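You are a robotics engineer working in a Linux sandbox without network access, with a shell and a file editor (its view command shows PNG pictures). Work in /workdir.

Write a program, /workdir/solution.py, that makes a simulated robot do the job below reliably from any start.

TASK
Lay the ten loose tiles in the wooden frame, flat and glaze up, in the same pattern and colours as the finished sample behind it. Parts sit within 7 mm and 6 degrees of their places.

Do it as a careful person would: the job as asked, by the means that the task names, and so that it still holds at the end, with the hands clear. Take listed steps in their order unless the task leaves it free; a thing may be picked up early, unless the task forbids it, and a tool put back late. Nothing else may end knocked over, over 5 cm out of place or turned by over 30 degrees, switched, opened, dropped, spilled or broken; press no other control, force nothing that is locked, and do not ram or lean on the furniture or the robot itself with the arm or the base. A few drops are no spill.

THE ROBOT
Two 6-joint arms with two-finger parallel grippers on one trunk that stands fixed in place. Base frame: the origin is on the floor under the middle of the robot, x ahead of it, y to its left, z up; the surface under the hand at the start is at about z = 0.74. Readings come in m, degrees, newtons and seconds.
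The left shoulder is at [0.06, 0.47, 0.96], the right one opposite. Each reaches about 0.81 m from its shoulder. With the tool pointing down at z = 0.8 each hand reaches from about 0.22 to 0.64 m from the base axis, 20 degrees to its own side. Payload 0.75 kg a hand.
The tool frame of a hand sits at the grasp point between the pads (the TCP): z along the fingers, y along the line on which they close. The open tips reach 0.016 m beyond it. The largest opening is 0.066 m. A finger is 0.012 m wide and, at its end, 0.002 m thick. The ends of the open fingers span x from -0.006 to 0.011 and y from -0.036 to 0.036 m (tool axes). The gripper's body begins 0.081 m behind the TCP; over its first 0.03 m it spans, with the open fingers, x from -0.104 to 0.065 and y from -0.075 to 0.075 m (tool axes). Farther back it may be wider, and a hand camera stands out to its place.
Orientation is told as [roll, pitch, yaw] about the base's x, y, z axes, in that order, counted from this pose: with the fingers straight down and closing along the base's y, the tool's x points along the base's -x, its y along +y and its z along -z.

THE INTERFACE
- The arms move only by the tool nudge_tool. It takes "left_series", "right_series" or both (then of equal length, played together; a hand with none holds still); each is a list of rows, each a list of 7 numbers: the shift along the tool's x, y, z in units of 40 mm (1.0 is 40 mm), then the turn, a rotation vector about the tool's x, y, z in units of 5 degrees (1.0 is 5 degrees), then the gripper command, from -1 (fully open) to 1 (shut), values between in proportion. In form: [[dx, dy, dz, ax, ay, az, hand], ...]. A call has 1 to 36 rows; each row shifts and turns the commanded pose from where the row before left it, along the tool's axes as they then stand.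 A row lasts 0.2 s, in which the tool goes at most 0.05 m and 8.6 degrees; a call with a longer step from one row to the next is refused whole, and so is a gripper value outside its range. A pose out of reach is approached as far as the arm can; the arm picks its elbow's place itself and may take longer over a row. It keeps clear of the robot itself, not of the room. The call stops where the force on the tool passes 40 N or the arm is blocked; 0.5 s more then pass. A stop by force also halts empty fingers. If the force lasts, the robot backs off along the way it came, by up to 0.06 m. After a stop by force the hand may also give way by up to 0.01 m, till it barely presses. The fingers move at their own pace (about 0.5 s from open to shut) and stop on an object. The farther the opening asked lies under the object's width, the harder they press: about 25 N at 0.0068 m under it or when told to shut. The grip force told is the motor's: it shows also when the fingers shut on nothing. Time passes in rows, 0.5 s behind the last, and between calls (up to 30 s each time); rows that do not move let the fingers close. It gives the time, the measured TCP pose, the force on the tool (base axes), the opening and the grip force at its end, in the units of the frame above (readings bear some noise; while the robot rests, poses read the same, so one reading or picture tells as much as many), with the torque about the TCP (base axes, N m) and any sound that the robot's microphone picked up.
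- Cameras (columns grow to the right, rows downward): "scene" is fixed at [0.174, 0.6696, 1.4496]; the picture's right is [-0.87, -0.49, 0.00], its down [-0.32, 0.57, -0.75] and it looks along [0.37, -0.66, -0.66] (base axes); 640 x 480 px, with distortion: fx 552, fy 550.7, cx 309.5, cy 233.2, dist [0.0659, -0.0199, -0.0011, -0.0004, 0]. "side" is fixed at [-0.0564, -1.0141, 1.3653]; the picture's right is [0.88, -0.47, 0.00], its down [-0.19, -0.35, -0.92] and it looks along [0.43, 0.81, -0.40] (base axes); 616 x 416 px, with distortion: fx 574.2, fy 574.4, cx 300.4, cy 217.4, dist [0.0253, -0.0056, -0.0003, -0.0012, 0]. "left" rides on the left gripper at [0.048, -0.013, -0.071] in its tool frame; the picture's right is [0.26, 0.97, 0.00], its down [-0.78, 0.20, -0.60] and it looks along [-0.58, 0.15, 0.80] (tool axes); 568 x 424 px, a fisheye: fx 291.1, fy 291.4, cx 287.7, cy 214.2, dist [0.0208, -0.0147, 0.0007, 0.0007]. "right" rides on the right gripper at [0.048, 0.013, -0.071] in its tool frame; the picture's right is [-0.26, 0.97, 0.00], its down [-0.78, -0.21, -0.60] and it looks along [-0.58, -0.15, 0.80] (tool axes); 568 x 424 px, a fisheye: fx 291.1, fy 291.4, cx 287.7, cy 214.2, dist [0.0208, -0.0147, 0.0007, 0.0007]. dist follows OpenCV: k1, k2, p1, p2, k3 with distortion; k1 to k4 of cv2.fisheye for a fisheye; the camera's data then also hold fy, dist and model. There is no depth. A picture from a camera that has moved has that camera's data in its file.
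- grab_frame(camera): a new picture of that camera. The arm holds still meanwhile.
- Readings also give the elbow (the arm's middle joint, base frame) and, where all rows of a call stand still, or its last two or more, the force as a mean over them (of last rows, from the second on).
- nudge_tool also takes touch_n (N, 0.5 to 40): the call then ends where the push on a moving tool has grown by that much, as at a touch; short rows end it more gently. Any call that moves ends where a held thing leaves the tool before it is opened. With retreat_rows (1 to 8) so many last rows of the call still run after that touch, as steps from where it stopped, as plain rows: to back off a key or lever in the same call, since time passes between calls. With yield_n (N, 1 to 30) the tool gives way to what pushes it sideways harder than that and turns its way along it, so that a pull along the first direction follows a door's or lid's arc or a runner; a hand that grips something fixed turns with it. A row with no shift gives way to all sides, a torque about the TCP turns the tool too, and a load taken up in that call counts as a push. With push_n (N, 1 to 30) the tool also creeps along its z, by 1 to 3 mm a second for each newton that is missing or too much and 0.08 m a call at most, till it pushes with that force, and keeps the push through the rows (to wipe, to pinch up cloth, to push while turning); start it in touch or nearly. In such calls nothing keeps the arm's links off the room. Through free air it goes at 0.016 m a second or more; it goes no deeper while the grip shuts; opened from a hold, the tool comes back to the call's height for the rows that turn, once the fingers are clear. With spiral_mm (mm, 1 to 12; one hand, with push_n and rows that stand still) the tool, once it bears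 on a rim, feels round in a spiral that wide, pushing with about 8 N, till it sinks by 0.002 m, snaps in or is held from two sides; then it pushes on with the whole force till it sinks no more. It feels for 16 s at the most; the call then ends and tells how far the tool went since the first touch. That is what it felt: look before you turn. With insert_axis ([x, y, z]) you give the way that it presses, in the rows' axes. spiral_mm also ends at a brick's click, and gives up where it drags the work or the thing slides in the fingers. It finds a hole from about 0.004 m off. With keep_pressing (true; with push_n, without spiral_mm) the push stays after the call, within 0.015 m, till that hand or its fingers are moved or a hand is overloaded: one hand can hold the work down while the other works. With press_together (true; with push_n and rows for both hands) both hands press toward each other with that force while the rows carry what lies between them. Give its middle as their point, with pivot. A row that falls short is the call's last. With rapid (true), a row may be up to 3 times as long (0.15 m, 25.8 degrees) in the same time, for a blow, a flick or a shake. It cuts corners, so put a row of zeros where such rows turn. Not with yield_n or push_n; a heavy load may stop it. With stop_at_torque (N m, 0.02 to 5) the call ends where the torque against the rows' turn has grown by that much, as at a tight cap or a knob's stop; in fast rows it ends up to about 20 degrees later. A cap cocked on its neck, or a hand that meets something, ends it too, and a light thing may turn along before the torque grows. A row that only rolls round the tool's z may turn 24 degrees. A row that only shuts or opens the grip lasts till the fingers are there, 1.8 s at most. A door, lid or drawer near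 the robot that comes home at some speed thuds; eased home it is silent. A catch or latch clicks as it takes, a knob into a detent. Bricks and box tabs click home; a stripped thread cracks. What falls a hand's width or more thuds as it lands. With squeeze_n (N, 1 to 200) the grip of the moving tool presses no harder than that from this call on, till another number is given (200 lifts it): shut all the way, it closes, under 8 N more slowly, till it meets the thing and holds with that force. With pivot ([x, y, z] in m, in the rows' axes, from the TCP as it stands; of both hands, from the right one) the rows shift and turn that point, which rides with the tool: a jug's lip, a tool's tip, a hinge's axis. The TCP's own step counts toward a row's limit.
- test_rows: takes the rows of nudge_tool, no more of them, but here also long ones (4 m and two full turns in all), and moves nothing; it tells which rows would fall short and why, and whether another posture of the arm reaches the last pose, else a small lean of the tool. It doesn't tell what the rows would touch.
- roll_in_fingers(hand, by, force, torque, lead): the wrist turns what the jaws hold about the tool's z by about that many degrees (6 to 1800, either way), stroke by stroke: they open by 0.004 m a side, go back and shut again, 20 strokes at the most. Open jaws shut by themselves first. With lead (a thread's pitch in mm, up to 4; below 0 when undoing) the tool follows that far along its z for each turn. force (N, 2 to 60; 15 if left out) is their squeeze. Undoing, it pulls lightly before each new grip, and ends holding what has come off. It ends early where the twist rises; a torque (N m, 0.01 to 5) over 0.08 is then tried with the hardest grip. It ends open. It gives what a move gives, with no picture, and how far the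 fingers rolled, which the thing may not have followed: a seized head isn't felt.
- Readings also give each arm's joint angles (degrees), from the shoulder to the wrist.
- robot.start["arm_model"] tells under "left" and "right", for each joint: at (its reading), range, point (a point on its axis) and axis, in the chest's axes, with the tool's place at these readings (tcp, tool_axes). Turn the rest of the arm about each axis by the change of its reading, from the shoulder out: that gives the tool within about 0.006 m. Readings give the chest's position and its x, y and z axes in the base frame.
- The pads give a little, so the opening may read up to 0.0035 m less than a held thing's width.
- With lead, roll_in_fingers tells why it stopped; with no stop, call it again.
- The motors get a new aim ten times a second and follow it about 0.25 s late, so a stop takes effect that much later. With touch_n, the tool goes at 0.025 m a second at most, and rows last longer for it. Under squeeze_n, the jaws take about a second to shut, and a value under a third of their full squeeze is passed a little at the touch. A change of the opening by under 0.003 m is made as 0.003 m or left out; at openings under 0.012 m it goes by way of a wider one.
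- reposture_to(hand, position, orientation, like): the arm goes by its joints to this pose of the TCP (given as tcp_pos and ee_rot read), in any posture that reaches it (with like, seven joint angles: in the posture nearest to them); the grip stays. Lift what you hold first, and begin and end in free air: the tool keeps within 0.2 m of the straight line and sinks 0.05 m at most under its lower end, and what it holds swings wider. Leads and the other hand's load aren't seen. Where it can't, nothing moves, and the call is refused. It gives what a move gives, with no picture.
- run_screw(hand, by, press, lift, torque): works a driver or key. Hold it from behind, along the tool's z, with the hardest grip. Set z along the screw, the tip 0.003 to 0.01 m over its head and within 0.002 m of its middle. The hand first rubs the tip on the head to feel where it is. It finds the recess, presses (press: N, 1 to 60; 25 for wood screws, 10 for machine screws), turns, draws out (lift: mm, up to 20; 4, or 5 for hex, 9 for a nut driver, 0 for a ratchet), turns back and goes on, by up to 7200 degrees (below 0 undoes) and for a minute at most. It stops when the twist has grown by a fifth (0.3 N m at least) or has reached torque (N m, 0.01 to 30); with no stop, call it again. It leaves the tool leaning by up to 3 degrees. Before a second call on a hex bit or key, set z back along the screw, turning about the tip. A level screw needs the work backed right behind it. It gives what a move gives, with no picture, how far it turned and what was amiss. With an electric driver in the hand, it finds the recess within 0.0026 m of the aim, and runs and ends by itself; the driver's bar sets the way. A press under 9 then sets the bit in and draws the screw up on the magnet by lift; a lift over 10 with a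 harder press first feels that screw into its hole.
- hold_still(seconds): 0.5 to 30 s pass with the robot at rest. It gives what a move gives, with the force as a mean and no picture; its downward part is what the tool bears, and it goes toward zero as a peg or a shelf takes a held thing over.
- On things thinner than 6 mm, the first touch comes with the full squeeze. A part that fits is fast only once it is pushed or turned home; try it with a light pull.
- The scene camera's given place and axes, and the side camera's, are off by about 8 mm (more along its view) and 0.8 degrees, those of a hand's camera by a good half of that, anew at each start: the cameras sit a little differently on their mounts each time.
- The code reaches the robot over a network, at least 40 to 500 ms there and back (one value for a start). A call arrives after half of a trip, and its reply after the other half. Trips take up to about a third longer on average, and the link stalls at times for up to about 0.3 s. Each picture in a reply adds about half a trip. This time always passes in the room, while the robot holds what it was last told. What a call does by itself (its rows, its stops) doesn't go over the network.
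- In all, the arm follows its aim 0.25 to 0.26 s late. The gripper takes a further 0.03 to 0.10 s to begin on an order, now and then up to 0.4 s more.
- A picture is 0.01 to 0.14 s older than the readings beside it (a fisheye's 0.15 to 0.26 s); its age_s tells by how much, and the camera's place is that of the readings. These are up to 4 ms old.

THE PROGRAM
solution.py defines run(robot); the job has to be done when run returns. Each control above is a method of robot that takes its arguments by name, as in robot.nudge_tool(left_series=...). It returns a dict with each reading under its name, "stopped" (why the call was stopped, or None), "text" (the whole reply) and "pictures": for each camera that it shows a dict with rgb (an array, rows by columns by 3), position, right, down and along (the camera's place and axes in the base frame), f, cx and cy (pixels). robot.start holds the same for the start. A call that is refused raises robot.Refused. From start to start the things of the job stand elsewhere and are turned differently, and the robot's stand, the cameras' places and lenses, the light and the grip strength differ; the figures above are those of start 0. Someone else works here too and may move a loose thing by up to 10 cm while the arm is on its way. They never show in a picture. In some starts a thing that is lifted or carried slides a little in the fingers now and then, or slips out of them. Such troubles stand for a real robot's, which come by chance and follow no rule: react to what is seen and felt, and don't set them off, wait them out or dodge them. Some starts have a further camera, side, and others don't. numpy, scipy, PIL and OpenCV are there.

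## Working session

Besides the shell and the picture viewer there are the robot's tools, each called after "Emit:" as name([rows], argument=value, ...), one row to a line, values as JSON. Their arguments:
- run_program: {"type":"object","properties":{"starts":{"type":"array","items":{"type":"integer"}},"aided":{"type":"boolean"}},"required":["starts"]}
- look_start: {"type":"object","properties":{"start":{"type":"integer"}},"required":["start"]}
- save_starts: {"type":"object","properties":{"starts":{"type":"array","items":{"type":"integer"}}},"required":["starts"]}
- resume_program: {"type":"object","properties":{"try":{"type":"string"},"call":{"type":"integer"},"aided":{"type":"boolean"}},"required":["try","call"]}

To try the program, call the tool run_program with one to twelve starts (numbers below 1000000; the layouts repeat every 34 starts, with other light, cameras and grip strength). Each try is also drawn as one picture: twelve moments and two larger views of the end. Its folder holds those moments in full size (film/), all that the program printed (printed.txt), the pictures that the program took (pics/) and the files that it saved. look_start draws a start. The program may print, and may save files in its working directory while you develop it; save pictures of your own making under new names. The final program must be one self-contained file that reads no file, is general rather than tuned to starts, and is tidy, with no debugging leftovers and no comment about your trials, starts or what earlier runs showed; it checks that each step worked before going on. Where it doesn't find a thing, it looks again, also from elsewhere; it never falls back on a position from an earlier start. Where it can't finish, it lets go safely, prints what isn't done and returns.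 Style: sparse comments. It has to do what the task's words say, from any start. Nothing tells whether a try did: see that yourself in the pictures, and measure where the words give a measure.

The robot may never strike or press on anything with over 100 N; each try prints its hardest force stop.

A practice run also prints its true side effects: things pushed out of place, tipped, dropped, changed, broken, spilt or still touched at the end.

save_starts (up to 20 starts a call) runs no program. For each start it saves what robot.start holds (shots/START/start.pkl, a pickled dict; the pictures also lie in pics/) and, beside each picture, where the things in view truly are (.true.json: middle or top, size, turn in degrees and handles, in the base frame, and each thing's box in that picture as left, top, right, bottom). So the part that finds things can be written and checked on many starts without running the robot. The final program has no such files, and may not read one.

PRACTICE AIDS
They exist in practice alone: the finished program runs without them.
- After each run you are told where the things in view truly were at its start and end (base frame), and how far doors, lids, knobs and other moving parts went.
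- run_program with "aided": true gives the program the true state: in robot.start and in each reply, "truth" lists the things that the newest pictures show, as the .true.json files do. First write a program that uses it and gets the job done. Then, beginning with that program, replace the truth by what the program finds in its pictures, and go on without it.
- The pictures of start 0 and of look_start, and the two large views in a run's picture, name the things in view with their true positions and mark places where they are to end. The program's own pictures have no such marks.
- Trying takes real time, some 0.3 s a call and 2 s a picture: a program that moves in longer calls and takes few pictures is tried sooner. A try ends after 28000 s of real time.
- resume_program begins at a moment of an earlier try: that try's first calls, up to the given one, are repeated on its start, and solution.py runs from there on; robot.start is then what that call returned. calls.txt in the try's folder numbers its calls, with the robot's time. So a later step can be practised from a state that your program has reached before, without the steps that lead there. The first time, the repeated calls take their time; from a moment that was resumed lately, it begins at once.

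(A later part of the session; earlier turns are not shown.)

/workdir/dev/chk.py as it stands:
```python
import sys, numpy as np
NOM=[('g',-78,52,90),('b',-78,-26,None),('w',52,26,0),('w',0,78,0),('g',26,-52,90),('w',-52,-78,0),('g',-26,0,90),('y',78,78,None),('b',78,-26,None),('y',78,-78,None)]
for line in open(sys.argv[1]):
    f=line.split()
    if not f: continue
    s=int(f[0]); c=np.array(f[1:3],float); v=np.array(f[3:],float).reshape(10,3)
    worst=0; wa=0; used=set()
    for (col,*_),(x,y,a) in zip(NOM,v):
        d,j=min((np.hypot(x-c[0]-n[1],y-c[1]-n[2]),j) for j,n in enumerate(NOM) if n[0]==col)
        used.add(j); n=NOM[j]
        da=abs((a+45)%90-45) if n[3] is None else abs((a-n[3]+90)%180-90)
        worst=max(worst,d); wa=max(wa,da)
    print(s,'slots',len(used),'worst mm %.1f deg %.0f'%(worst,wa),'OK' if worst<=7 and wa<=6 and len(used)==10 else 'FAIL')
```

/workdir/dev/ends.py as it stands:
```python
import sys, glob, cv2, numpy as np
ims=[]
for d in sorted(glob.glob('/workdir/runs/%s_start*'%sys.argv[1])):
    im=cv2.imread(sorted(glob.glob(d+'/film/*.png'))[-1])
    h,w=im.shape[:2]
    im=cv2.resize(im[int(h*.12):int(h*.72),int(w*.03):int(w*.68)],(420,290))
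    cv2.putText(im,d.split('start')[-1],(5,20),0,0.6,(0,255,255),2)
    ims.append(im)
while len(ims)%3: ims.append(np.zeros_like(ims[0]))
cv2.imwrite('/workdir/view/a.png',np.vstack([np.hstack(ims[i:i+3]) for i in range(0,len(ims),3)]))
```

View /workdir/view/a.png

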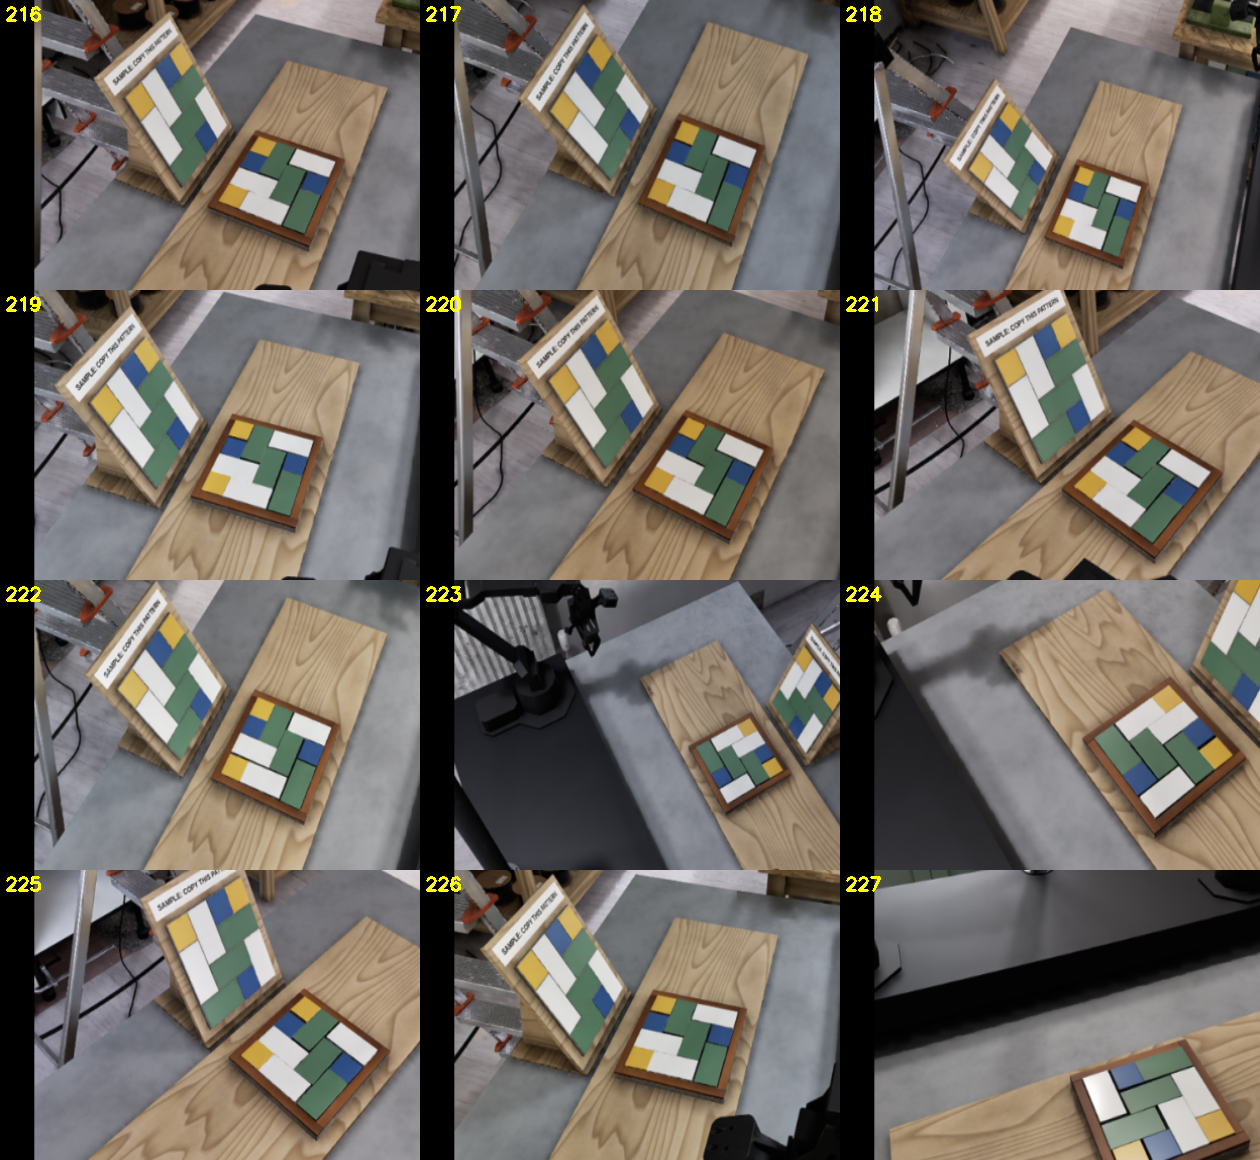

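Emit:
run_program(starts=[228,229,230,231,232,233,234,235,236,237], aided=false)

```text
start 228: the program ran to its end; ended at 1079 s after 585 calls; force stops 0; side effects: none; picture: runs/031_start228/film.png
truly, at the start (base frame, m): oblong tile middle [0.515, 0.245, 0.757], turned -87.0 degrees; square tile middle [0.55, 0.36, 0.757], turned -85.0 degrees; oblong tile middle [0.6, -0.225, 0.757], turned -92.0 degrees; oblong tile middle [0.685, 0.245, 0.757], turned -93.0 degrees; oblong tile middle [0.685, -0.225, 0.757], turned -88.0 degrees; oblong tile middle [0.515, -0.225, 0.757], turned -86.0 degrees; oblong tile middle [0.6, 0.245, 0.757], turned -91.0 degrees; square tile middle [0.645, 0.36, 0.757], turned -94.0 degrees; square tile middle [0.645, -0.34, 0.757], turned -87.0 degrees; square tile middle [0.55, -0.34, 0.757], turned -96.0 degrees; wooden frame middle [0.595, 0.01, 0.761], turned -90.0 degrees; tile kit board middle [0.605, 0.01, 0.746], turned -90.0 degrees
truly, at the end (base frame, m): oblong tile middle [0.518, 0.062, 0.769], turned -90.0 degrees; square tile middle [0.517, -0.014, 0.769], turned -90.0 degrees; oblong tile middle [0.649, 0.039, 0.769], turned 0.0 degrees; oblong tile middle [0.599, 0.089, 0.769], turned 0.0 degrees; oblong tile middle [0.624, -0.04, 0.769], turned -90.0 degrees; oblong tile middle [0.545, -0.066, 0.769], turned 0.0 degrees; oblong tile middle [0.572, 0.011, 0.769], turned -91.0 degrees; square tile middle [0.674, 0.089, 0.769], turned -90.0 degrees; square tile middle [0.674, -0.013, 0.769], turned -90.0 degrees; square tile middle [0.674, -0.065, 0.769], turned -90.0 degrees
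All tiles are laid.

start 229: the program ran to its end; ended at 857 s after 584 calls; force stops 0; side effects: none; picture: runs/031_start229/film.png
truly, at the start (base frame, m): oblong tile middle [0.515, 0.245, 0.757], turned -87.0 degrees; square tile middle [0.55, 0.36, 0.757], turned -85.0 degrees; oblong tile middle [0.583, -0.192, 0.757], turned -90.0 degrees; oblong tile middle [0.685, 0.245, 0.757], turned -93.0 degrees; oblong tile middle [0.685, -0.225, 0.757], turned -88.0 degrees; oblong tile middle [0.515, -0.225, 0.757], turned -86.0 degrees; oblong tile middle [0.6, 0.245, 0.757], turned -91.0 degrees; square tile middle [0.645, 0.36, 0.757], turned -94.0 degrees; square tile middle [0.645, -0.34, 0.757], turned -87.0 degrees; square tile middle [0.54, -0.327, 0.757], turned 161.0 degrees
truly, at the end (base frame, m): oblong tile middle [0.521, 0.063, 0.769], turned -90.0 degrees; square tile middle [0.517, -0.013, 0.769], turned -90.0 degrees; oblong tile middle [0.648, 0.038, 0.769], turned 1.0 degrees; oblong tile middle [0.597, 0.089, 0.769], turned 0.0 degrees; oblong tile middle [0.624, -0.042, 0.769], turned -90.0 degrees; oblong tile middle [0.544, -0.067, 0.769], turned 0.0 degrees; oblong tile middle [0.573, 0.012, 0.769], turned -89.0 degrees; square tile middle [0.674, 0.089, 0.769], turned -89.0 degrees; square tile middle [0.674, -0.017, 0.769], turned -90.0 degrees; square tile middle [0.674, -0.068, 0.769], turned 180.0 degrees
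All tiles are laid.

start 230: the program ran to its end; ended at 531 s after 400 calls; force stops 0; side effects: none; picture: runs/031_start230/film.png
truly, at the start (base frame, m): oblong tile middle [0.465, 0.245, 0.757], turned -87.0 degrees; square tile middle [0.5, 0.36, 0.757], turned -85.0 degrees; oblong tile middle [0.55, -0.225, 0.757], turned -92.0 degrees; oblong tile middle [0.635, 0.245, 0.757], turned -93.0 degrees; oblong tile middle [0.635, -0.225, 0.757], turned -88.0 degrees; oblong tile middle [0.465, -0.225, 0.757], turned -86.0 degrees; oblong tile middle [0.554, 0.229, 0.757], turned 102.0 degrees; square tile middle [0.609, 0.349, 0.757], turned 163.0 degrees; square tile middle [0.584, -0.332, 0.757], turned 145.0 degrees; square tile middle [0.5, -0.34, 0.757], turned -96.0 degrees; wooden frame middle [0.545, 0.01, 0.761], turned -90.0 degrees; tile kit board middle [0.555, 0.01, 0.746], turned -90.0 degrees
truly, at the end (base frame, m): oblong tile middle [0.468, 0.064, 0.769], turned -89.0 degrees; square tile middle [0.467, -0.012, 0.769], turned -89.0 degrees; oblong tile middle [0.598, 0.039, 0.769], turned 0.0 degrees; oblong tile middle [0.546, 0.09, 0.769], turned 0.0 degrees; oblong tile middle [0.574, -0.041, 0.769], turned -90.0 degrees; oblong tile middle [0.494, -0.066, 0.769], turned 0.0 degrees; oblong tile middle [0.521, 0.013, 0.769], turned 91.0 degrees; square tile middle [0.623, 0.089, 0.769], turned 180.0 degrees; square tile middle [0.624, -0.014, 0.769], turned 180.0 degrees; square tile middle [0.624, -0.064, 0.769], turned -90.0 degrees
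All tiles are laid.

start 231: the program ran to its end; ended at 626 s after 396 calls; force stops 0; side effects: none; picture: runs/031_start231/film.png
truly, at the start (base frame, m): oblong tile middle [0.465, 0.245, 0.757], turned -87.0 degrees; square tile middle [0.5, 0.36, 0.757], turned -85.0 degrees; oblong tile middle [0.55, -0.225, 0.757], turned -92.0 degrees; oblong tile middle [0.635, 0.245, 0.757], turned -93.0 degrees; oblong tile middle [0.635, -0.225, 0.757], turned -88.0 degrees; oblong tile middle [0.465, -0.225, 0.757], turned -86.0 degrees; oblong tile middle [0.55, 0.245, 0.757], turned -91.0 degrees; square tile middle [0.595, 0.36, 0.757], turned -94.0 degrees; square tile middle [0.604, -0.343, 0.757], turned -179.0 degrees; square tile middle [0.493, -0.327, 0.757], turned -165.0 degrees; wooden frame middle [0.545, 0.01, 0.761], turned -90.0 degrees; tile kit board middle [0.555, 0.01, 0.746], turned -90.0 degrees
truly, at the end (base frame, m): oblong tile middle [0.467, 0.063, 0.769], turned -90.0 degrees; square tile middle [0.467, -0.014, 0.769], turned -90.0 degrees; oblong tile middle [0.597, 0.038, 0.769], turned 1.0 degrees; oblong tile middle [0.547, 0.089, 0.769], turned 0.0 degrees; oblong tile middle [0.572, -0.042, 0.769], turned -91.0 degrees; oblong tile middle [0.494, -0.066, 0.769], turned 0.0 degrees; oblong tile middle [0.522, 0.012, 0.769], turned -89.0 degrees; square tile middle [0.624, 0.088, 0.769], turned -89.0 degrees; square tile middle [0.624, -0.013, 0.769], turned 180.0 degrees; square tile middle [0.623, -0.067, 0.769], turned 180.0 degrees
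All tiles are laid.

start 232: the program ran to its end; ended at 498 s after 363 calls; force stops 0; side effects: none; picture: runs/031_start232/film.png
truly, at the start (base frame, m): oblong tile middle [0.465, 0.195, 0.757], turned -87.0 degrees; square tile middle [0.5, 0.31, 0.757], turned -85.0 degrees; oblong tile middle [0.55, -0.275, 0.757], turned -92.0 degrees; oblong tile middle [0.635, 0.195, 0.757], turned -93.0 degrees; oblong tile middle [0.635, -0.275, 0.757], turned -88.0 degrees; oblong tile middle [0.465, -0.275, 0.757], turned -86.0 degrees; oblong tile middle [0.55, 0.195, 0.757], turned -91.0 degrees; square tile middle [0.595, 0.31, 0.757], turned -94.0 degrees; square tile middle [0.595, -0.39, 0.757], turned -87.0 degrees; square tile middle [0.5, -0.39, 0.757], turned -96.0 degrees; wooden frame middle [0.545, -0.04, 0.761], turned -90.0 degrees; tile kit board middle [0.555, -0.04, 0.746], turned -90.0 degrees
truly, at the end (base frame, m): oblong tile middle [0.467, 0.012, 0.769], turned -90.0 degrees; square tile middle [0.467, -0.068, 0.769], turned -91.0 degrees; oblong tile middle [0.598, -0.017, 0.769], turned 179.0 degrees; oblong tile middle [0.547, 0.038, 0.769], turned 1.0 degrees; oblong tile middle [0.572, -0.093, 0.769], turned -91.0 degrees; oblong tile middle [0.494, -0.118, 0.769], turned -1.0 degrees; oblong tile middle [0.522, -0.043, 0.769], turned -91.0 degrees; square tile middle [0.624, 0.037, 0.769], turned -89.0 degrees; square tile middle [0.622, -0.068, 0.769], turned -90.0 degrees; square tile middle [0.622, -0.119, 0.769], turned -91.0 degrees
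All tiles are laid.

start 233: the program ran to its end; ended at 575 s after 384 calls; force stops 0; side effects: none; picture: runs/031_start233/film.png
truly, at the start (base frame, m): oblong tile middle [0.465, 0.245, 0.757], turned -87.0 degrees; square tile middle [0.5, 0.36, 0.757], turned -85.0 degrees; oblong tile middle [0.55, -0.225, 0.757], turned -92.0 degrees; oblong tile middle [0.635, 0.245, 0.757], turned -93.0 degrees; oblong tile middle [0.635, -0.225, 0.757], turned -88.0 degrees; oblong tile middle [0.465, -0.225, 0.757], turned -86.0 degrees; oblong tile middle [0.55, 0.245, 0.757], turned -91.0 degrees; square tile middle [0.595, 0.36, 0.757], turned -94.0 degrees; square tile middle [0.595, -0.34, 0.757], turned -87.0 degrees; square tile middle [0.5, -0.34, 0.757], turned -96.0 degrees; wooden frame middle [0.545, 0.01, 0.761], turned -90.0 degrees; tile kit board middle [0.555, 0.01, 0.746], turned -90.0 degrees
truly, at the end (base frame, m): oblong tile middle [0.469, 0.062, 0.769], turned -89.0 degrees; square tile middle [0.47, -0.013, 0.769], turned -89.0 degrees; oblong tile middle [0.6, 0.038, 0.769], turned 1.0 degrees; oblong tile middle [0.548, 0.089, 0.769], turned 1.0 degrees; oblong tile middle [0.577, -0.041, 0.769], turned -89.0 degrees; oblong tile middle [0.496, -0.068, 0.769], turned 1.0 degrees; oblong tile middle [0.524, 0.013, 0.769], turned -90.0 degrees; square tile middle [0.625, 0.09, 0.769], turned -89.0 degrees; square tile middle [0.627, -0.012, 0.769], turned -89.0 degrees; square tile middle [0.627, -0.066, 0.769], turned -89.0 degrees
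All tiles are laid.

start 234: the program ran to its end; ended at 610 s after 355 calls; force stops 0; side effects: none; picture: runs/031_start234/film.png
truly, at the start (base frame, m): oblong tile middle [0.465, 0.195, 0.757], turned -87.0 degrees; square tile middle [0.5, 0.31, 0.757], turned -85.0 degrees; oblong tile middle [0.55, -0.275, 0.757], turned -92.0 degrees; oblong tile middle [0.635, 0.195, 0.757], turned -93.0 degrees; oblong tile middle [0.635, -0.275, 0.757], turned -88.0 degrees; oblong tile middle [0.465, -0.275, 0.757], turned -86.0 degrees; oblong tile middle [0.55, 0.195, 0.757], turned -91.0 degrees; square tile middle [0.595, 0.31, 0.757], turned -94.0 degrees; square tile middle [0.595, -0.39, 0.757], turned -87.0 degrees; square tile middle [0.5, -0.39, 0.757], turned -96.0 degrees; wooden frame middle [0.545, -0.04, 0.761], turned -90.0 degrees; tile kit board middle [0.555, -0.04, 0.746], turned -90.0 degrees
truly, at the end (base frame, m): oblong tile middle [0.468, 0.012, 0.769], turned -90.0 degrees; square tile middle [0.467, -0.068, 0.769], turned -91.0 degrees; oblong tile middle [0.598, -0.018, 0.769], turned 179.0 degrees; oblong tile middle [0.547, 0.037, 0.769], turned 0.0 degrees; oblong tile middle [0.572, -0.093, 0.769], turned -90.0 degrees; oblong tile middle [0.492, -0.119, 0.769], turned 0.0 degrees; oblong tile middle [0.521, -0.041, 0.769], turned -90.0 degrees; square tile middle [0.624, 0.036, 0.769], turned -90.0 degrees; square tile middle [0.623, -0.069, 0.769], turned -91.0 degrees; square tile middle [0.623, -0.119, 0.769], turned -90.0 degrees
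All tiles are laid.

start 235: the program ran to its end; ended at 680 s after 462 calls; force stops 0; side effects: none; picture: runs/031_start235/film.png
truly, at the start (base frame, m): oblong tile middle [0.465, 0.245, 0.757], turned -87.0 degrees; square tile middle [0.5, 0.36, 0.757], turned -85.0 degrees; oblong tile middle [0.55, -0.225, 0.757], turned -92.0 degrees; oblong tile middle [0.635, 0.245, 0.757], turned -93.0 degrees; oblong tile middle [0.635, -0.225, 0.757], turned -88.0 degrees; oblong tile middle [0.465, -0.225, 0.757], turned -86.0 degrees; oblong tile middle [0.55, 0.245, 0.757], turned -91.0 degrees; square tile middle [0.595, 0.36, 0.757], turned -94.0 degrees; square tile middle [0.595, -0.34, 0.757], turned -87.0 degrees; square tile middle [0.5, -0.34, 0.757], turned -96.0 degrees; wooden frame middle [0.545, 0.01, 0.761], turned -90.0 degrees; tile kit board middle [0.555, 0.01, 0.746], turned -90.0 degrees
truly, at the end (base frame, m): oblong tile middle [0.468, 0.063, 0.769], turned -90.0 degrees; square tile middle [0.466, -0.012, 0.769], turned -90.0 degrees; oblong tile middle [0.598, 0.038, 0.769], turned 0.0 degrees; oblong tile middle [0.548, 0.089, 0.769], turned 0.0 degrees; oblong tile middle [0.573, -0.042, 0.769], turned -90.0 degrees; oblong tile middle [0.494, -0.066, 0.769], turned 0.0 degrees; oblong tile middle [0.522, 0.011, 0.769], turned -89.0 degrees; square tile middle [0.624, 0.089, 0.769], turned -90.0 degrees; square tile middle [0.623, -0.013, 0.769], turned -91.0 degrees; square tile middle [0.623, -0.067, 0.769], turned -90.0 degrees
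All tiles are laid.

start 236: the program ran to its end; ended at 537 s after 363 calls; force stops 0; side effects: none; picture: runs/031_start236/film.png
truly, at the start (base frame, m): oblong tile middle [0.465, 0.245, 0.757], turned -87.0 degrees; square tile middle [0.5, 0.36, 0.757], turned -85.0 degrees; oblong tile middle [0.55, -0.225, 0.757], turned -92.0 degrees; oblong tile middle [0.635, 0.245, 0.757], turned -93.0 degrees; oblong tile middle [0.635, -0.225, 0.757], turned -88.0 degrees; oblong tile middle [0.465, -0.225, 0.757], turned -86.0 degrees; oblong tile middle [0.55, 0.245, 0.757], turned -91.0 degrees; square tile middle [0.595, 0.36, 0.757], turned -94.0 degrees; square tile middle [0.595, -0.34, 0.757], turned -87.0 degrees; square tile middle [0.5, -0.34, 0.757], turned -96.0 degrees; wooden frame middle [0.545, 0.01, 0.761], turned -90.0 degrees; tile kit board middle [0.555, 0.01, 0.746], turned -90.0 degrees
truly, at the end (base frame, m): oblong tile middle [0.467, 0.063, 0.769], turned -90.0 degrees; square tile middle [0.466, -0.013, 0.769], turned -90.0 degrees; oblong tile middle [0.597, 0.038, 0.769], turned 0.0 degrees; oblong tile middle [0.548, 0.089, 0.769], turned 0.0 degrees; oblong tile middle [0.572, -0.043, 0.769], turned -91.0 degrees; oblong tile middle [0.492, -0.068, 0.769], turned 0.0 degrees; oblong tile middle [0.521, 0.012, 0.769], turned -89.0 degrees; square tile middle [0.624, 0.089, 0.769], turned -90.0 degrees; square tile middle [0.623, -0.013, 0.769], turned -92.0 degrees; square tile middle [0.624, -0.067, 0.769], turned -90.0 degrees
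All tiles are laid.

start 237: the program ran to its end; ended at 597 s after 413 calls; force stops 0; side effects: none; picture: runs/031_start237/film.png
truly, at the start (base frame, m): oblong tile middle [0.465, 0.245, 0.757], turned -87.0 degrees; square tile middle [0.5, 0.36, 0.757], turned -85.0 degrees; oblong tile middle [0.55, -0.225, 0.757], turned -92.0 degrees; oblong tile middle [0.635, 0.245, 0.757], turned -93.0 degrees; oblong tile middle [0.635, -0.225, 0.757], turned -88.0 degrees; oblong tile middle [0.465, -0.225, 0.757], turned -86.0 degrees; oblong tile middle [0.55, 0.245, 0.757], turned -91.0 degrees; square tile middle [0.595, 0.36, 0.757], turned -94.0 degrees; square tile middle [0.595, -0.34, 0.757], turned -87.0 degrees; square tile middle [0.5, -0.34, 0.757], turned -96.0 degrees; wooden frame middle [0.545, 0.01, 0.761], turned -90.0 degrees; tile kit board middle [0.555, 0.01, 0.746], turned -90.0 degrees
truly, at the end (base frame, m): oblong tile middle [0.468, 0.063, 0.769], turned -90.0 degrees; square tile middle [0.468, -0.013, 0.769], turned -90.0 degrees; oblong tile middle [0.598, 0.038, 0.769], turned 1.0 degrees; oblong tile middle [0.548, 0.088, 0.769], turned 0.0 degrees; oblong tile middle [0.573, -0.043, 0.769], turned -90.0 degrees; oblong tile middle [0.494, -0.067, 0.769], turned 0.0 degrees; oblong tile middle [0.522, 0.012, 0.769], turned -89.0 degrees; square tile middle [0.624, 0.089, 0.769], turned -90.0 degrees; square tile middle [0.624, -0.014, 0.769], turned -90.0 degrees; square tile middle [0.623, -0.068, 0.769], turned -90.0 degrees
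All tiles are laid.
```

```bash
cd /workdir/dev; cat > e031.txt <<'EOF'
228 595 10 518 62 -90 517 -14 -90 649 39 0 599 89 0 624 -40 -90 545 -66 0 572 11 -91 674 89 -90 674 -13 -90 674 -65 -90
229 595 10 521 63 -90 517 -13 -90 648 38 1 597 89 0 624 -42 -90 544 -67 0 573 12 -89 674 89 -89 674 -17 -90 674 -68 180
230 545 10 468 64 -89 467 -12 -89 598 39 0 546 90 0 574 -41 -90 494 -66 0 521 13 91 623 89 180 624 -14 180 624 -64 -90
231 545 10 467 63 -90 467 -14 -90 597 38 1 547 89 0 572 -42 -91 494 -66 0 522 12 -89 624 88 -89 624 -13 180 623 -67 180
232 545 -40 467 12 -90 467 -68 -91 598 -17 179 547 38 1 572 -93 -91 494 -118 -1 522 -43 -91 624 37 -89 622 -68 -90 622 -119 -91
233 545 10 469 62 -89 470 -13 -89 600 38 1 548 89 1 577 -41 -89 496 -68 1 524 13 -90 625 90 -89 627 -12 -89 627 -66 -89
234 545 -40 468 12 -90 467 -68 -91 598 -18 179 547 37 0 572 -93 -90 492 -119 0 521 -41 -90 624 36 -90 623 -69 -91 623 -119 -90
235 545 10 468 63 -90 466 -12 -90 598 38 0 548 89 0 573 -42 -90 494 -66 0 522 11 -89 624 89 -90 623 -13 -91 623 -67 -90
236 545 10 467 63 -90 466 -13 -90 597 38 0 548 89 0 572 -43 -91 492 -68 0 521 12 -89 624 89 -90 623 -13 -92 624 -67 -90
237 545 10 468 63 -90 468 -13 -90 598 38 1 548 88 0 573 -43 -90 494 -67 0 522 12 -89 624 89 -90 624 -14 -90 623 -68 -90
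EOF
python3 chk.py e031.txt; python3 ends.py 031
```

```text
228 slots 10 worst mm 4.1 deg 1 OK
229 slots 10 worst mm 4.5 deg 1 OK
230 slots 10 worst mm 4.1 deg 1 OK
231 slots 10 worst mm 3.6 deg 1 OK
232 slots 10 worst mm 4.2 deg 1 OK
233 slots 10 worst mm 6.1 deg 1 OK
234 slots 10 worst mm 4.1 deg 1 OK
235 slots 10 worst mm 4.1 deg 1 OK
236 slots 10 worst mm 3.2 deg 2 OK
237 slots 10 worst mm 3.6 deg 1 OK
```

View /workdir/view/a.png

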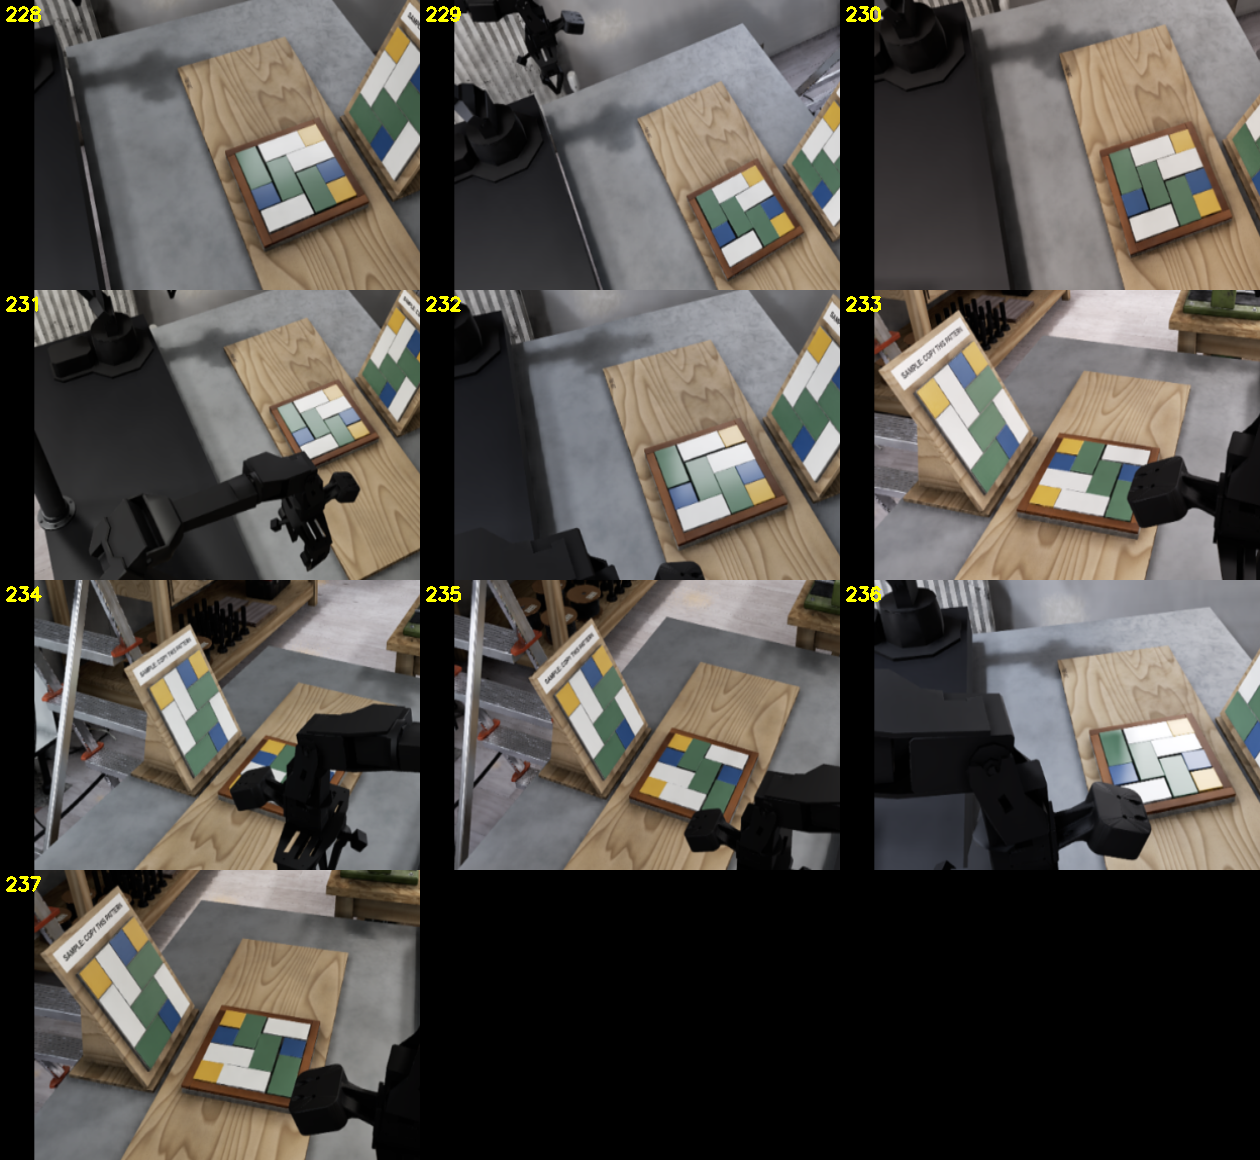

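```bash
cd /workdir; for d in runs/029_* runs/030_* runs/031_*; do echo "$(basename $d) reposture=$(grep -c reposture $d/calls.txt) other=$(awk '{print $4}' $d/calls.txt | sort -u | tr '\n' ' ') same=$(cmp -s $d/solution.py solution.py && echo yes)"; done | awk '{print $1,$2,$NF}' | column -c 200; grep -h reposture runs/030_start219/calls.txt; head -12 runs/030_start219/calls.txt; ls runs/030_start219/pics | head -8; ls runs/030_start219/pics | wc -l
```

```text
1 1.1 s reposture_to
3 6.9 s reposture_to
91 185.6 s reposture_to
439 752.4 s reposture_to
452 776.1 s reposture_to
1 1.1 s reposture_to
2 5.8 s nudge_tool
3 6.9 s reposture_to
4 10.9 s nudge_tool
5 11.3 s grab_frame
6 16.7 s nudge_tool
7 17.1 s grab_frame
8 21.8 s nudge_tool
9 22.2 s grab_frame
10 28.6 s nudge_tool
11 29.0 s grab_frame
12 34.9 s nudge_tool
000_left.json
000_left.png
000_right.json
000_right.png
000_scene.json
000_scene.png
000_side.json
000_side.png
306bash: column: command not found
```

```bash
cd /workdir/dev; cat p1_base.py p2_vision.py
```

```text
import collections
import functools
import itertools

import cv2
import numpy as np
from scipy.optimize import linear_sum_assignment
from scipy.spatial.transform import Rotation

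DEG = np.pi / 180
UP, LEVEL = np.array([0.0, 0.0, 1.0]), np.array([1.0, 1.0, 0.0])
CORNERS = np.array(list(itertools.product((-1, 1), repeat=3)))

# The kit, in metres.
TABLE_Z, BOARD_Z, FLOOR_Z, RAIL_Z = 0.740, 0.752, 0.764, 0.771
BOARD_HALF = np.array([0.16, 0.44, 0.006])
FRAME_OUT, FRAME_IN = 0.122, 0.1049
TILES, CELLS, PITCH, WIDTH, THICK = 10, 4, 0.052, 0.050, 0.010
COLOURS = ("white", "yellow", "green", "blue")
PAINT = {  # top face, side face
    "wood": [(190, 163, 122), (130, 105, 75)],
    "rail": [(135, 78, 45), (80, 45, 25)],
    "floor": [(145, 143, 138), (100, 98, 95)],
    "white": [(232, 232, 229), (182, 180, 176)],
    "yellow": [(215, 172, 55), (170, 128, 42)],
    "green": [(88, 135, 98), (52, 80, 57)],
    "blue": [(48, 80, 140), (33, 46, 82)],
}
GLAZES = np.array([[0.16, 0.68], [-0.22, 0.04], [-0.30, -0.48]])  # chroma of the colours after white
WOOD = np.array([0.115, 0.22])
SAMPLE_SLOPE, SAMPLE_Z = 60 * DEG, 0.862
# A tile is laid within TIGHT, left alone within LOOSE, and has to be within LIMIT.
TIGHT, LOOSE, LIMIT = (0.0048, 3 * DEG), (0.006, 4.8 * DEG), (0.007, 6 * DEG)

# The hand, in its tool frame. TIP lies between the fingers' lowest corners when the tool leans.
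TIP = np.array([0.0098, 0.0, 0.0157])
TOOL_DOWN = np.diag([-1.0, 1.0, -1.0])
OPEN, RELEASE = 0.066, 0.058
CARRY_Z = 0.803


class Upset(Exception):
    """A step did not go as planned; the job looks again and plans anew."""


class Stuck(Exception):
    """The job cannot be finished."""


def turn(v):
    return cv2.Rodrigues(np.asarray(v, float))[0]


def turn_of(R):
    return Rotation.from_matrix(R).as_rotvec()


def about_z(a):
    return Rotation.from_rotvec(np.multiply.outer(a, UP)).as_matrix() if np.ndim(a) else turn([0, 0, a])


def heading(a):
    return np.array([np.cos(a), np.sin(a), 0.0])


def bearing(v):
    return np.arctan2(v[1], v[0])


def wrap(a, period=2 * np.pi):
    return (a + period / 2) % period - period / 2


def leaning(azimuth, lean):
    """Tool axes with the fingers leaning out toward azimuth and closing on a level line."""
    return about_z(azimuth) @ turn([0, -lean, 0]) @ TOOL_DOWN


def flat_root(shift, spin):
    """Root of the pose covariance of a thing that lies flat."""
    return np.eye(6)[:, [0, 1, 5]] * [shift, shift, spin]


def full_root(shift, spin):
    return np.diag([shift] * 3 + [spin] * 3)


@functools.cache
def hand_points(opening, pitch=0.0015):
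    """Points on the fingers and on the gripper's body, in tool axes from TIP."""
    fingers = [(x, side * (opening / 2 + y), 0.016 - back)
               for back in np.r_[0:0.015:pitch, 0.015:0.06:4 * pitch] for side in (1, -1)
               for x in (-0.1 * back, 0.0105 + 0.29 * back) for y in (0, 0.0015 + 0.23 * back)]
    ends = [(x, side * (opening / 2 + 0.0015), 0.016) for x in np.arange(pitch / 2, 0.01, pitch / 2) for side in (1, -1)]
    body = [(x, y, -0.081) for x in (-0.104, 0.065) for y in np.linspace(-0.075, 0.075, 7)]
    return np.array(fingers + ends + body) - TIP


def gaps(points, boxes):
    """For each box (middle, axes, half sizes), how far each point stays beside or above it."""
    out = np.ones((len(boxes), *points.shape[:-1]))
    for i, (p, R, half) in enumerate(boxes):
        x, y, z = np.moveaxis((points - p) @ R, -1, 0)
        out[i] = np.maximum(np.maximum(np.abs(x) - half[0], np.abs(y) - half[1]), z - half[2])
    return out


def clearance(points, boxes):
    """The least gap of each set of points to the boxes."""
    return gaps(points, boxes).min(axis=(0, -1), initial=1)


class Body:
    """A rigid thing made of boxes, each (middle, half sizes, paint) in the thing's own axes."""

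    def __init__(self, p, yaw, parts):
        self.p, self.R, self.parts = np.array(p, float), about_z(yaw), parts
        self.carrier, self.fit, self.shown, self.missed = None, 0.0, 0, 0
        self.found = self.flat = True

    @property
    def yaw(self):
        return bearing(self.R[:, 0])

    @property
    def tilt(self):
        return np.arccos(min(self.R[2, 2], 1))

    def local(self, points):
        return (points - self.p) @ self.R

    def place(self, points):
        return self.p + points @ self.R.T

    def boxes(self):
        return [(self.place(middle), self.R, half) for middle, half, _ in self.parts]


class Tile(Body):
    def __init__(self, p, yaw, colour, cells):
        self.cells, self.hues, self.votes = cells, np.zeros(len(COLOURS)), 0.0
        self.half = np.array([WIDTH + (cells - 1) * PITCH, WIDTH, THICK]) / 2
        super().__init__(p, yaw, [(np.zeros(3), self.half, colour)])
        self.period = cells * np.pi / 2
        self.corners = CORNERS * self.half
        ring = self.corners[[0, 2, 6, 4, 0]] * LEVEL
        self.rim = np.vstack([np.linspace(a, b, round(np.abs(a - b).max() / 0.005), False) for a, b in zip(ring, ring[1:])])

    @property
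    def colour(self):
        return self.parts[0][2]

    def become(self, seen):
        self.p, self.R, self.flat, self.carrier, self.found, self.missed = seen.p, seen.R, seen.flat, seen.carrier, True, 0

    def paint(self, hues):
        """Glare only ever pales a glaze, so the strongest hue seen counts."""
        self.hues = np.maximum(self.hues, hues)
        self.parts = [(np.zeros(3), self.half, COLOURS[self.hues.argmax()])]


class Frame(Body):
    def __init__(self, p, yaw):
        backer, rail, band = (FLOOR_Z - BOARD_Z) / 2, (RAIL_Z - FLOOR_Z) / 2, (FRAME_OUT - FRAME_IN) / 2
        parts = [(-UP * backer, np.array([FRAME_OUT, FRAME_OUT, backer]), "floor")]
        for k in range(4):
            half = [FRAME_OUT, band, rail] if k % 2 else [band, FRAME_OUT, rail]
            parts.append((heading(k * np.pi / 2) * (FRAME_IN + band) + UP * rail, np.array(half), "rail"))
        super().__init__([*p[:2], FLOOR_Z], yaw, parts)


class Slot:
    """A tile's place in the pattern, in the frame's axes."""

    def __init__(self, cells, colour, tile):
        self.spots = np.array([divmod(cell, CELLS) for cell in cells])
        self.cells, self.colour = len(cells), colour
        self.middle = np.r_[((CELLS - 1) / 2 - self.spots.mean(0)) * PITCH, THICK / 2]
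        self.half = np.r_[WIDTH + np.ptp(self.spots, axis=0) * PITCH, THICK] / 2
        self.yaw = np.pi / 2 if self.half[1] > self.half[0] else 0.0
        self.tile, self.done, self.tries, self.widened = tile, False, 0, []

    def __str__(self):
        return "the %s tile at row %d, column %d" % (self.colour, *self.spots[0] + 1)

    def borders(self, other, way):
        """Whether the other slot lies right beside this one, that way."""
        return other is not self and any((spot == other.spots).all(1).any() for spot in self.spots - np.round(way[:2]))
TONE = np.array([[0.2, 0.2, 0.2], [0.8, -0.8, 0.0], [0.4, 0.4, -0.8]], np.float32).T


def tone(rgb):
    """Log brightness, red-green and yellow-blue: steps in these ignore gain and colour cast."""
    return np.log(np.asarray(rgb, np.float32) + 14) @ TONE


def sample(image, px, fill=0):
    px = px.astype(np.float32)
    return cv2.remap(image, px[..., 0], px[..., 1], cv2.INTER_LINEAR, borderValue=fill)


class View:
    def __init__(self, pic):
        self.rgb = np.asarray(pic["rgb"], np.float32)
        self.size = np.array(self.rgb.shape[1::-1])
        self.f = np.array([pic["f"], pic.get("fy", pic["f"])], float)
        self.c = np.array([pic["cx"], pic["cy"]], float)
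        self.k = np.r_[np.asarray(pic.get("dist", []), float), np.zeros(5)][:5]
        self.fisheye = pic.get("model") == "fisheye"
        self.p = np.array(pic["position"], float)
        self.R = Rotation.from_matrix(np.array([pic["right"], pic["down"], pic["along"]]).T).as_matrix()
        soft = cv2.GaussianBlur(self.rgb, (0, 0), 1)
        top = soft.max(2)
        level = np.percentile(top, 75)
        robot = ((top < 0.3 * level) & (top - soft.min(2) < 0.09 * level)).astype(np.uint8)
        robot = cv2.morphologyEx(robot, cv2.MORPH_OPEN, np.ones((7, 7), np.uint8))
        self.hidden = cv2.dilate(robot, np.ones((5, 5), np.uint8)).astype(np.float32)

    def mask_hand(self, line):
        """A hand's camera sees the hand only below this line of points; dark patches above it are shadows."""
        px = self.pixels(line)
        rows, columns = np.ogrid[:self.size[1], :self.size[0]]
        above = rows < np.interp(columns, *px[px[:, 0].argsort()].T) - 6
        self.hidden[above & (np.hypot(columns - self.c[0], rows - self.c[1]) < self.f[0])] = 0
        self.hidden = cv2.morphologyEx(self.hidden, cv2.MORPH_CLOSE, np.ones((23, 23), np.uint8))

    def pixels(self, points):
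        x, y, z = np.moveaxis((points - self.p) @ self.R, -1, 0)
        k = self.k
        if self.fisheye:
            r = np.hypot(x, y) + 1e-12
            a = np.arctan2(r, z)
            s = np.minimum(a * a, 2.2)
            g = a * (1 + s * (k[0] + s * (k[1] + s * (k[2] + s * k[3])))) / r
            return np.stack([x * g, y * g], -1) * self.f + self.c
        z = np.maximum(z, 1e-3)
        x, y = x / z, y / z
        s = np.minimum(x * x + y * y, 1.5)
        g = 1 + s * (k[0] + s * (k[1] + s * k[4]))
        return np.stack([x * g + 2 * k[2] * x * y + k[3] * (s + 2 * x * x),
                         y * g + 2 * k[3] * x * y + k[2] * (s + 2 * y * y)], -1) * self.f + self.c

    def rays(self, px):
        K = np.array([[self.f[0], 0, self.c[0]], [0, self.f[1], self.c[1]], [0, 0, 1]])
        px = np.asarray(px, float).reshape(-1, 1, 2)
        flat = cv2.fisheye.undistortPoints(px, K, self.k[:4]) if self.fisheye else cv2.undistortPoints(px, K, self.k)
        d = np.c_[flat.reshape(-1, 2), np.ones(len(px))]
        return d / np.linalg.norm(d, axis=1)[:, None] @ self.R.T

    def shows(self, points):
        px = self.pixels(points)
        inside = (px > 3).all(1) & (px < self.size - 4).all(1)
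        return inside & (sample(self.hidden, px[None], 1)[0] == 0)


def cast(origin, rays, bodies):
    """Distance, body index and paint of the face that each ray hits first, and whether it is glazed or may lie in a dark seam."""
    reach, who = np.full(len(rays), np.inf), np.full(len(rays), -1)
    paints, (glazed, sunk) = np.tile(np.array(PAINT["wood"][0], float), (len(rays), 1)), np.zeros((2, len(rays)), bool)
    for i, body in enumerate(bodies):
        d = body.R.T @ rays.T
        d[np.abs(d) < 1e-9] = 1e-9
        for middle, half, paint in body.parts:
            centre, spread = (middle - (origin - body.p) @ body.R)[:, None] / d, half[:, None] / np.abs(d)
            near = centre - spread
            t = near.max(0)
            hit = (t < (centre + spread).min(0)) & (t > 0) & (t < reach)
            top = near[2, hit] == t[hit]
            reach[hit], who[hit], glazed[hit], sunk[hit] = t[hit], i, top & (paint in COLOURS), ~top | (paint == "floor")
            paints[hit] = np.where(top[:, None], *PAINT[paint])
    return reach, who, paints, glazed, sunk


def outline(body, view, pitch):
    """Points and directions along the edges of a body that face the camera, evenly spaced in the picture."""
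    eye = (view.p - body.p) @ body.R
    middles, axes, lengths = [], [], []
    for middle, half, _ in body.parts:
        for axis, signs in itertools.product(range(3), CORNERS[:4, 1:]):
            out = np.insert(signs, axis, 0)
            if ((eye - middle - out * half) * out > 0).any():
                middles.append(middle + out * half)
                axes.append(axis)
                lengths.append(half[axis] - 0.002)
    if not middles:
        return np.zeros((0, 3)), np.zeros((0, 3))
    middles, ways = body.p + np.array(middles) @ body.R.T, body.R.T[axes]
    u = np.linspace(-1, 1, 17) * np.array(lengths)[:, None]
    px = view.pixels(middles[:, None] + u[..., None] * ways[:, None])
    runs = np.cumsum(np.minimum(np.linalg.norm(np.diff(px, axis=1, prepend=px[:, :1]), axis=2), 100), axis=1)
    counts = (runs[:, -1] / pitch + 0.6).astype(int)
    u = np.concatenate([np.interp((np.arange(n) + 0.5) / max(n, 1) * run[-1], run, v) for n, run, v in zip(counts, runs, u)])
    ways = np.repeat(ways, counts, axis=0)
    return np.repeat(middles, counts, axis=0) + u[:, None] * ways, ways


class Edges:
    """Visible model edges of the chosen bodies, each point with its best matches across the edge."""

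    def __init__(self, view, bodies, chosen, reach):
        self.count, self.bodies = 0, bodies
        parts = [outline(body, view, (7 if view.fisheye else 3.5) * (1.5 if reach > 30 else 1)) for body in chosen]
        owner = np.repeat([bodies.index(body) for body in chosen], [len(part[0]) for part in parts])
        if len(owner) < 4:
            return
        points, ways = np.concatenate(parts, axis=1)
        keep = view.shows(points)
        if keep.sum() < 4:
            return
        points, ways, owner = points[keep], ways[keep], owner[keep]
        px, distance = view.pixels(points), np.linalg.norm(points - view.p, axis=1)
        along = view.pixels(points + ways * 1e-4) - px
        along /= np.linalg.norm(along, axis=1)[:, None] + 1e-12
        normal = along[:, ::-1] * [1, -1]
        rays = np.vstack([view.rays(px - normal * 1.2), view.rays(px + normal * 1.2), (points - view.p) / distance[:, None]])
        depth, who, paints, glazed, sunk = (a.reshape(3, len(px), -1) for a in cast(view.p, rays, bodies))
        own, held = who[..., 0] == owner, np.array([body.carrier is view for body in bodies])[owner]
        glared = np.where(glazed, 0.25 * paints + 0.75 * 235, paints)
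        shaded = np.where(np.where(held, ~own, sunk[..., 0])[..., None], 0.2 * paints, paints)
        steps = np.array([tone(p[1]) - tone(p[0]) for p in (paints, glared, shaded)])
        keep = (depth[2, :, 0] > distance - 0.0015) & (np.linalg.norm(steps[0], axis=1) > 0.1)
        keep &= np.where(held, own[0] != own[1], own[0] | own[1])  # a held tile's faces are lit alike: only its outline counts
        if keep.sum() < 4:
            return
        self.points, self.ways, self.owner, self.px, self.normal = (a[keep] for a in (points, ways, owner, px, normal))
        self.count = len(self.points)
        self.match(view, along[keep], steps[:, keep], reach)
        self.slope = np.stack([((view.pixels(self.points + d * 1e-5) - self.px) * self.normal).sum(1) * 1e5
                               for d in np.eye(3)], 1)

    def match(self, view, along, steps, reach):
        u = np.arange(-reach - 3, reach + 3.1, 0.5)
        line = self.px[:, None] + u[None, :, None] * self.normal[:, None]
        profile = sum(sample(view.rgb, line + a * along[:, None]) for a in (-1.5, 0, 1.5)) / 3
        tones = tone(profile)
        sharp = np.linalg.norm(profile[:, 7:-5] - profile[:, 5:-7] + profile[:, 8:-4] - profile[:, 4:-8], axis=2)
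        seen = (tones[:, 8:-4] + tones[:, 10:-2] - tones[:, 4:-8] - tones[:, 2:-10]) / 2
        strength = np.linalg.norm(seen, axis=2) + 1e-6
        score = 0.4 * np.clip(strength / 0.1 - 0.2, 0, 1)
        for step, trust in zip(steps, (1, 0.7, 1)):
            size = np.linalg.norm(step, axis=1)[:, None] + 1e-6
            agree = (seen * step[:, None]).sum(2) / (strength * size)
            score = np.maximum(score, trust * np.clip((agree - 0.35) / 0.5, 0, 1)
                               * np.clip(strength / (0.5 * np.maximum(size, 0.2)) - 0.15, 0, 1))
        peak = np.zeros_like(sharp, bool)
        peak[:, 1:-1] = (sharp[:, 1:-1] >= sharp[:, :-2]) & (sharp[:, 1:-1] > sharp[:, 2:])
        score = score * peak * np.clip(sharp / 25, 0, 1) * (sample(view.hidden, line, 1)[:, 6:-6] == 0)
        rows = np.arange(self.count)[:, None]
        best = np.argsort(-score, axis=1)[:, :4]
        i = np.clip(best, 1, sharp.shape[1] - 2)
        a, b, c = sharp[rows, i - 1], sharp[rows, i], sharp[rows, i + 1]
        self.offset = u[6:-6][i] + 0.5 * np.clip(0.5 * (a - c) / np.minimum(a - 2 * b + c, -1e-6), -1, 1)
        self.score = score[rows, best]

    def join(self, other):
        """Take in the points of another view."""
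        for name in ("points", "ways", "owner", "slope", "offset", "score") if other.count else ():
            setattr(self, name, np.concatenate([getattr(edges, name) for edges in (self, other) if edges.count]))
        self.count += other.count

    def settle(self, J, centre, guesses, widths, weight=0.3):
        """Anneal from each guess toward the matches under a unit prior about centre; keep the best."""
        for width in widths:
            pull = self.nearness(guesses @ J.T, width)
            total = pull.sum(2)
            target = (pull * self.offset).sum(2) / (total + 1e-9)
            total = total / (total + 0.25) * weight / max(width * width / 2, 0.6)
            info = (J.T * total[:, None]) @ J + np.eye(len(centre))
            guesses = np.linalg.solve(info, ((total * target) @ J + centre)[..., None])[..., 0]
        fits = self.nearness(guesses @ J.T, widths[-1]).max(2)
        best = (fits.sum(1) * weight - 0.25 * ((guesses - centre) ** 2).sum(1)).argmax()
        self.fit, self.info = fits[best], info[best]
        return guesses[best]

    def rate(self, body):
        """Note how many points a body shows and how well they fit, along whichever of its level axes does worse."""
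        mine = self.owner == self.bodies.index(body)
        groups = [self.fit[mine & (np.abs(self.ways @ axis) > 0.9)] for axis in body.R.T[:2]]
        body.shown = min(map(len, groups))
        body.fit = min(group.mean() for group in groups) if body.shown else 0.0
        return self.fit[mine].mean() if mine.any() else 0.0

    def nearness(self, shifts, width):
        return self.score * np.exp(-0.5 * np.minimum(((self.offset - shifts[:, :, None]) / width) ** 2, 60))


def relocate(thing, p, R, bodies):
    """Give a thing this pose and take along the bodies that it carries."""
    Q = R @ thing.R.T
    for body in bodies:
        if body.carrier is thing:
            body.p, body.R = p + Q @ (body.p - thing.p), Q @ body.R
    thing.p, thing.R = p, R


def align(view, bodies, chosen, free, levels, also=None):
    """Shift and turn the view and the bodies named in free onto the picture's edges.

    free maps each to a 6 x k root of its pose covariance; levels are (reach in px, guesses).
    A body moves with its carrier, and also may be a second view. Returns the last edges, or None if none show.
    """
    rng = np.random.default_rng(0)
    ends = np.cumsum([0] + [root.shape[1] for root in free.values()])
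    spans = {thing: slice(a, b) for thing, a, b in zip(free, ends, ends[1:])}
    moved, edges = np.zeros(ends[-1]), None
    for reach, tries in levels:
        found = Edges(view, bodies, chosen, reach)
        if also:
            found.join(Edges(also, bodies, chosen, reach))
        if not found.count:
            break
        edges, columns = found, []
        for thing, root in free.items():
            rides = np.array([thing in (body, body.carrier) for body in bodies])[edges.owner] - float(thing is view)
            columns.append(np.c_[edges.slope, np.cross(edges.points - thing.p, edges.slope)] @ root * rides[:, None])
        J = np.hstack(columns)
        guesses = rng.normal(size=(tries, len(moved)))
        guesses[0] = 0
        guesses *= min(1.3, 0.45 * reach / (np.sqrt(((guesses @ J.T) ** 2).mean()) + 1e-9))
        step = edges.settle(J, -moved, guesses, np.geomspace(max(reach / 4, 1.3), max(reach / 25, 1.1), 9))
        moved += step
        for thing, root in free.items():
            twist = root @ step[spans[thing]]
            relocate(thing, thing.p + twist[:3], turn(twist[3:]) @ thing.R, bodies)
    if edges:
        spread = np.linalg.inv(edges.info)
        edges.moved = {thing: moved[span] for thing, span in spans.items()}
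        edges.narrow = {thing: np.linalg.cholesky(spread[span, span]) for thing, span in spans.items()}
    return edges
```

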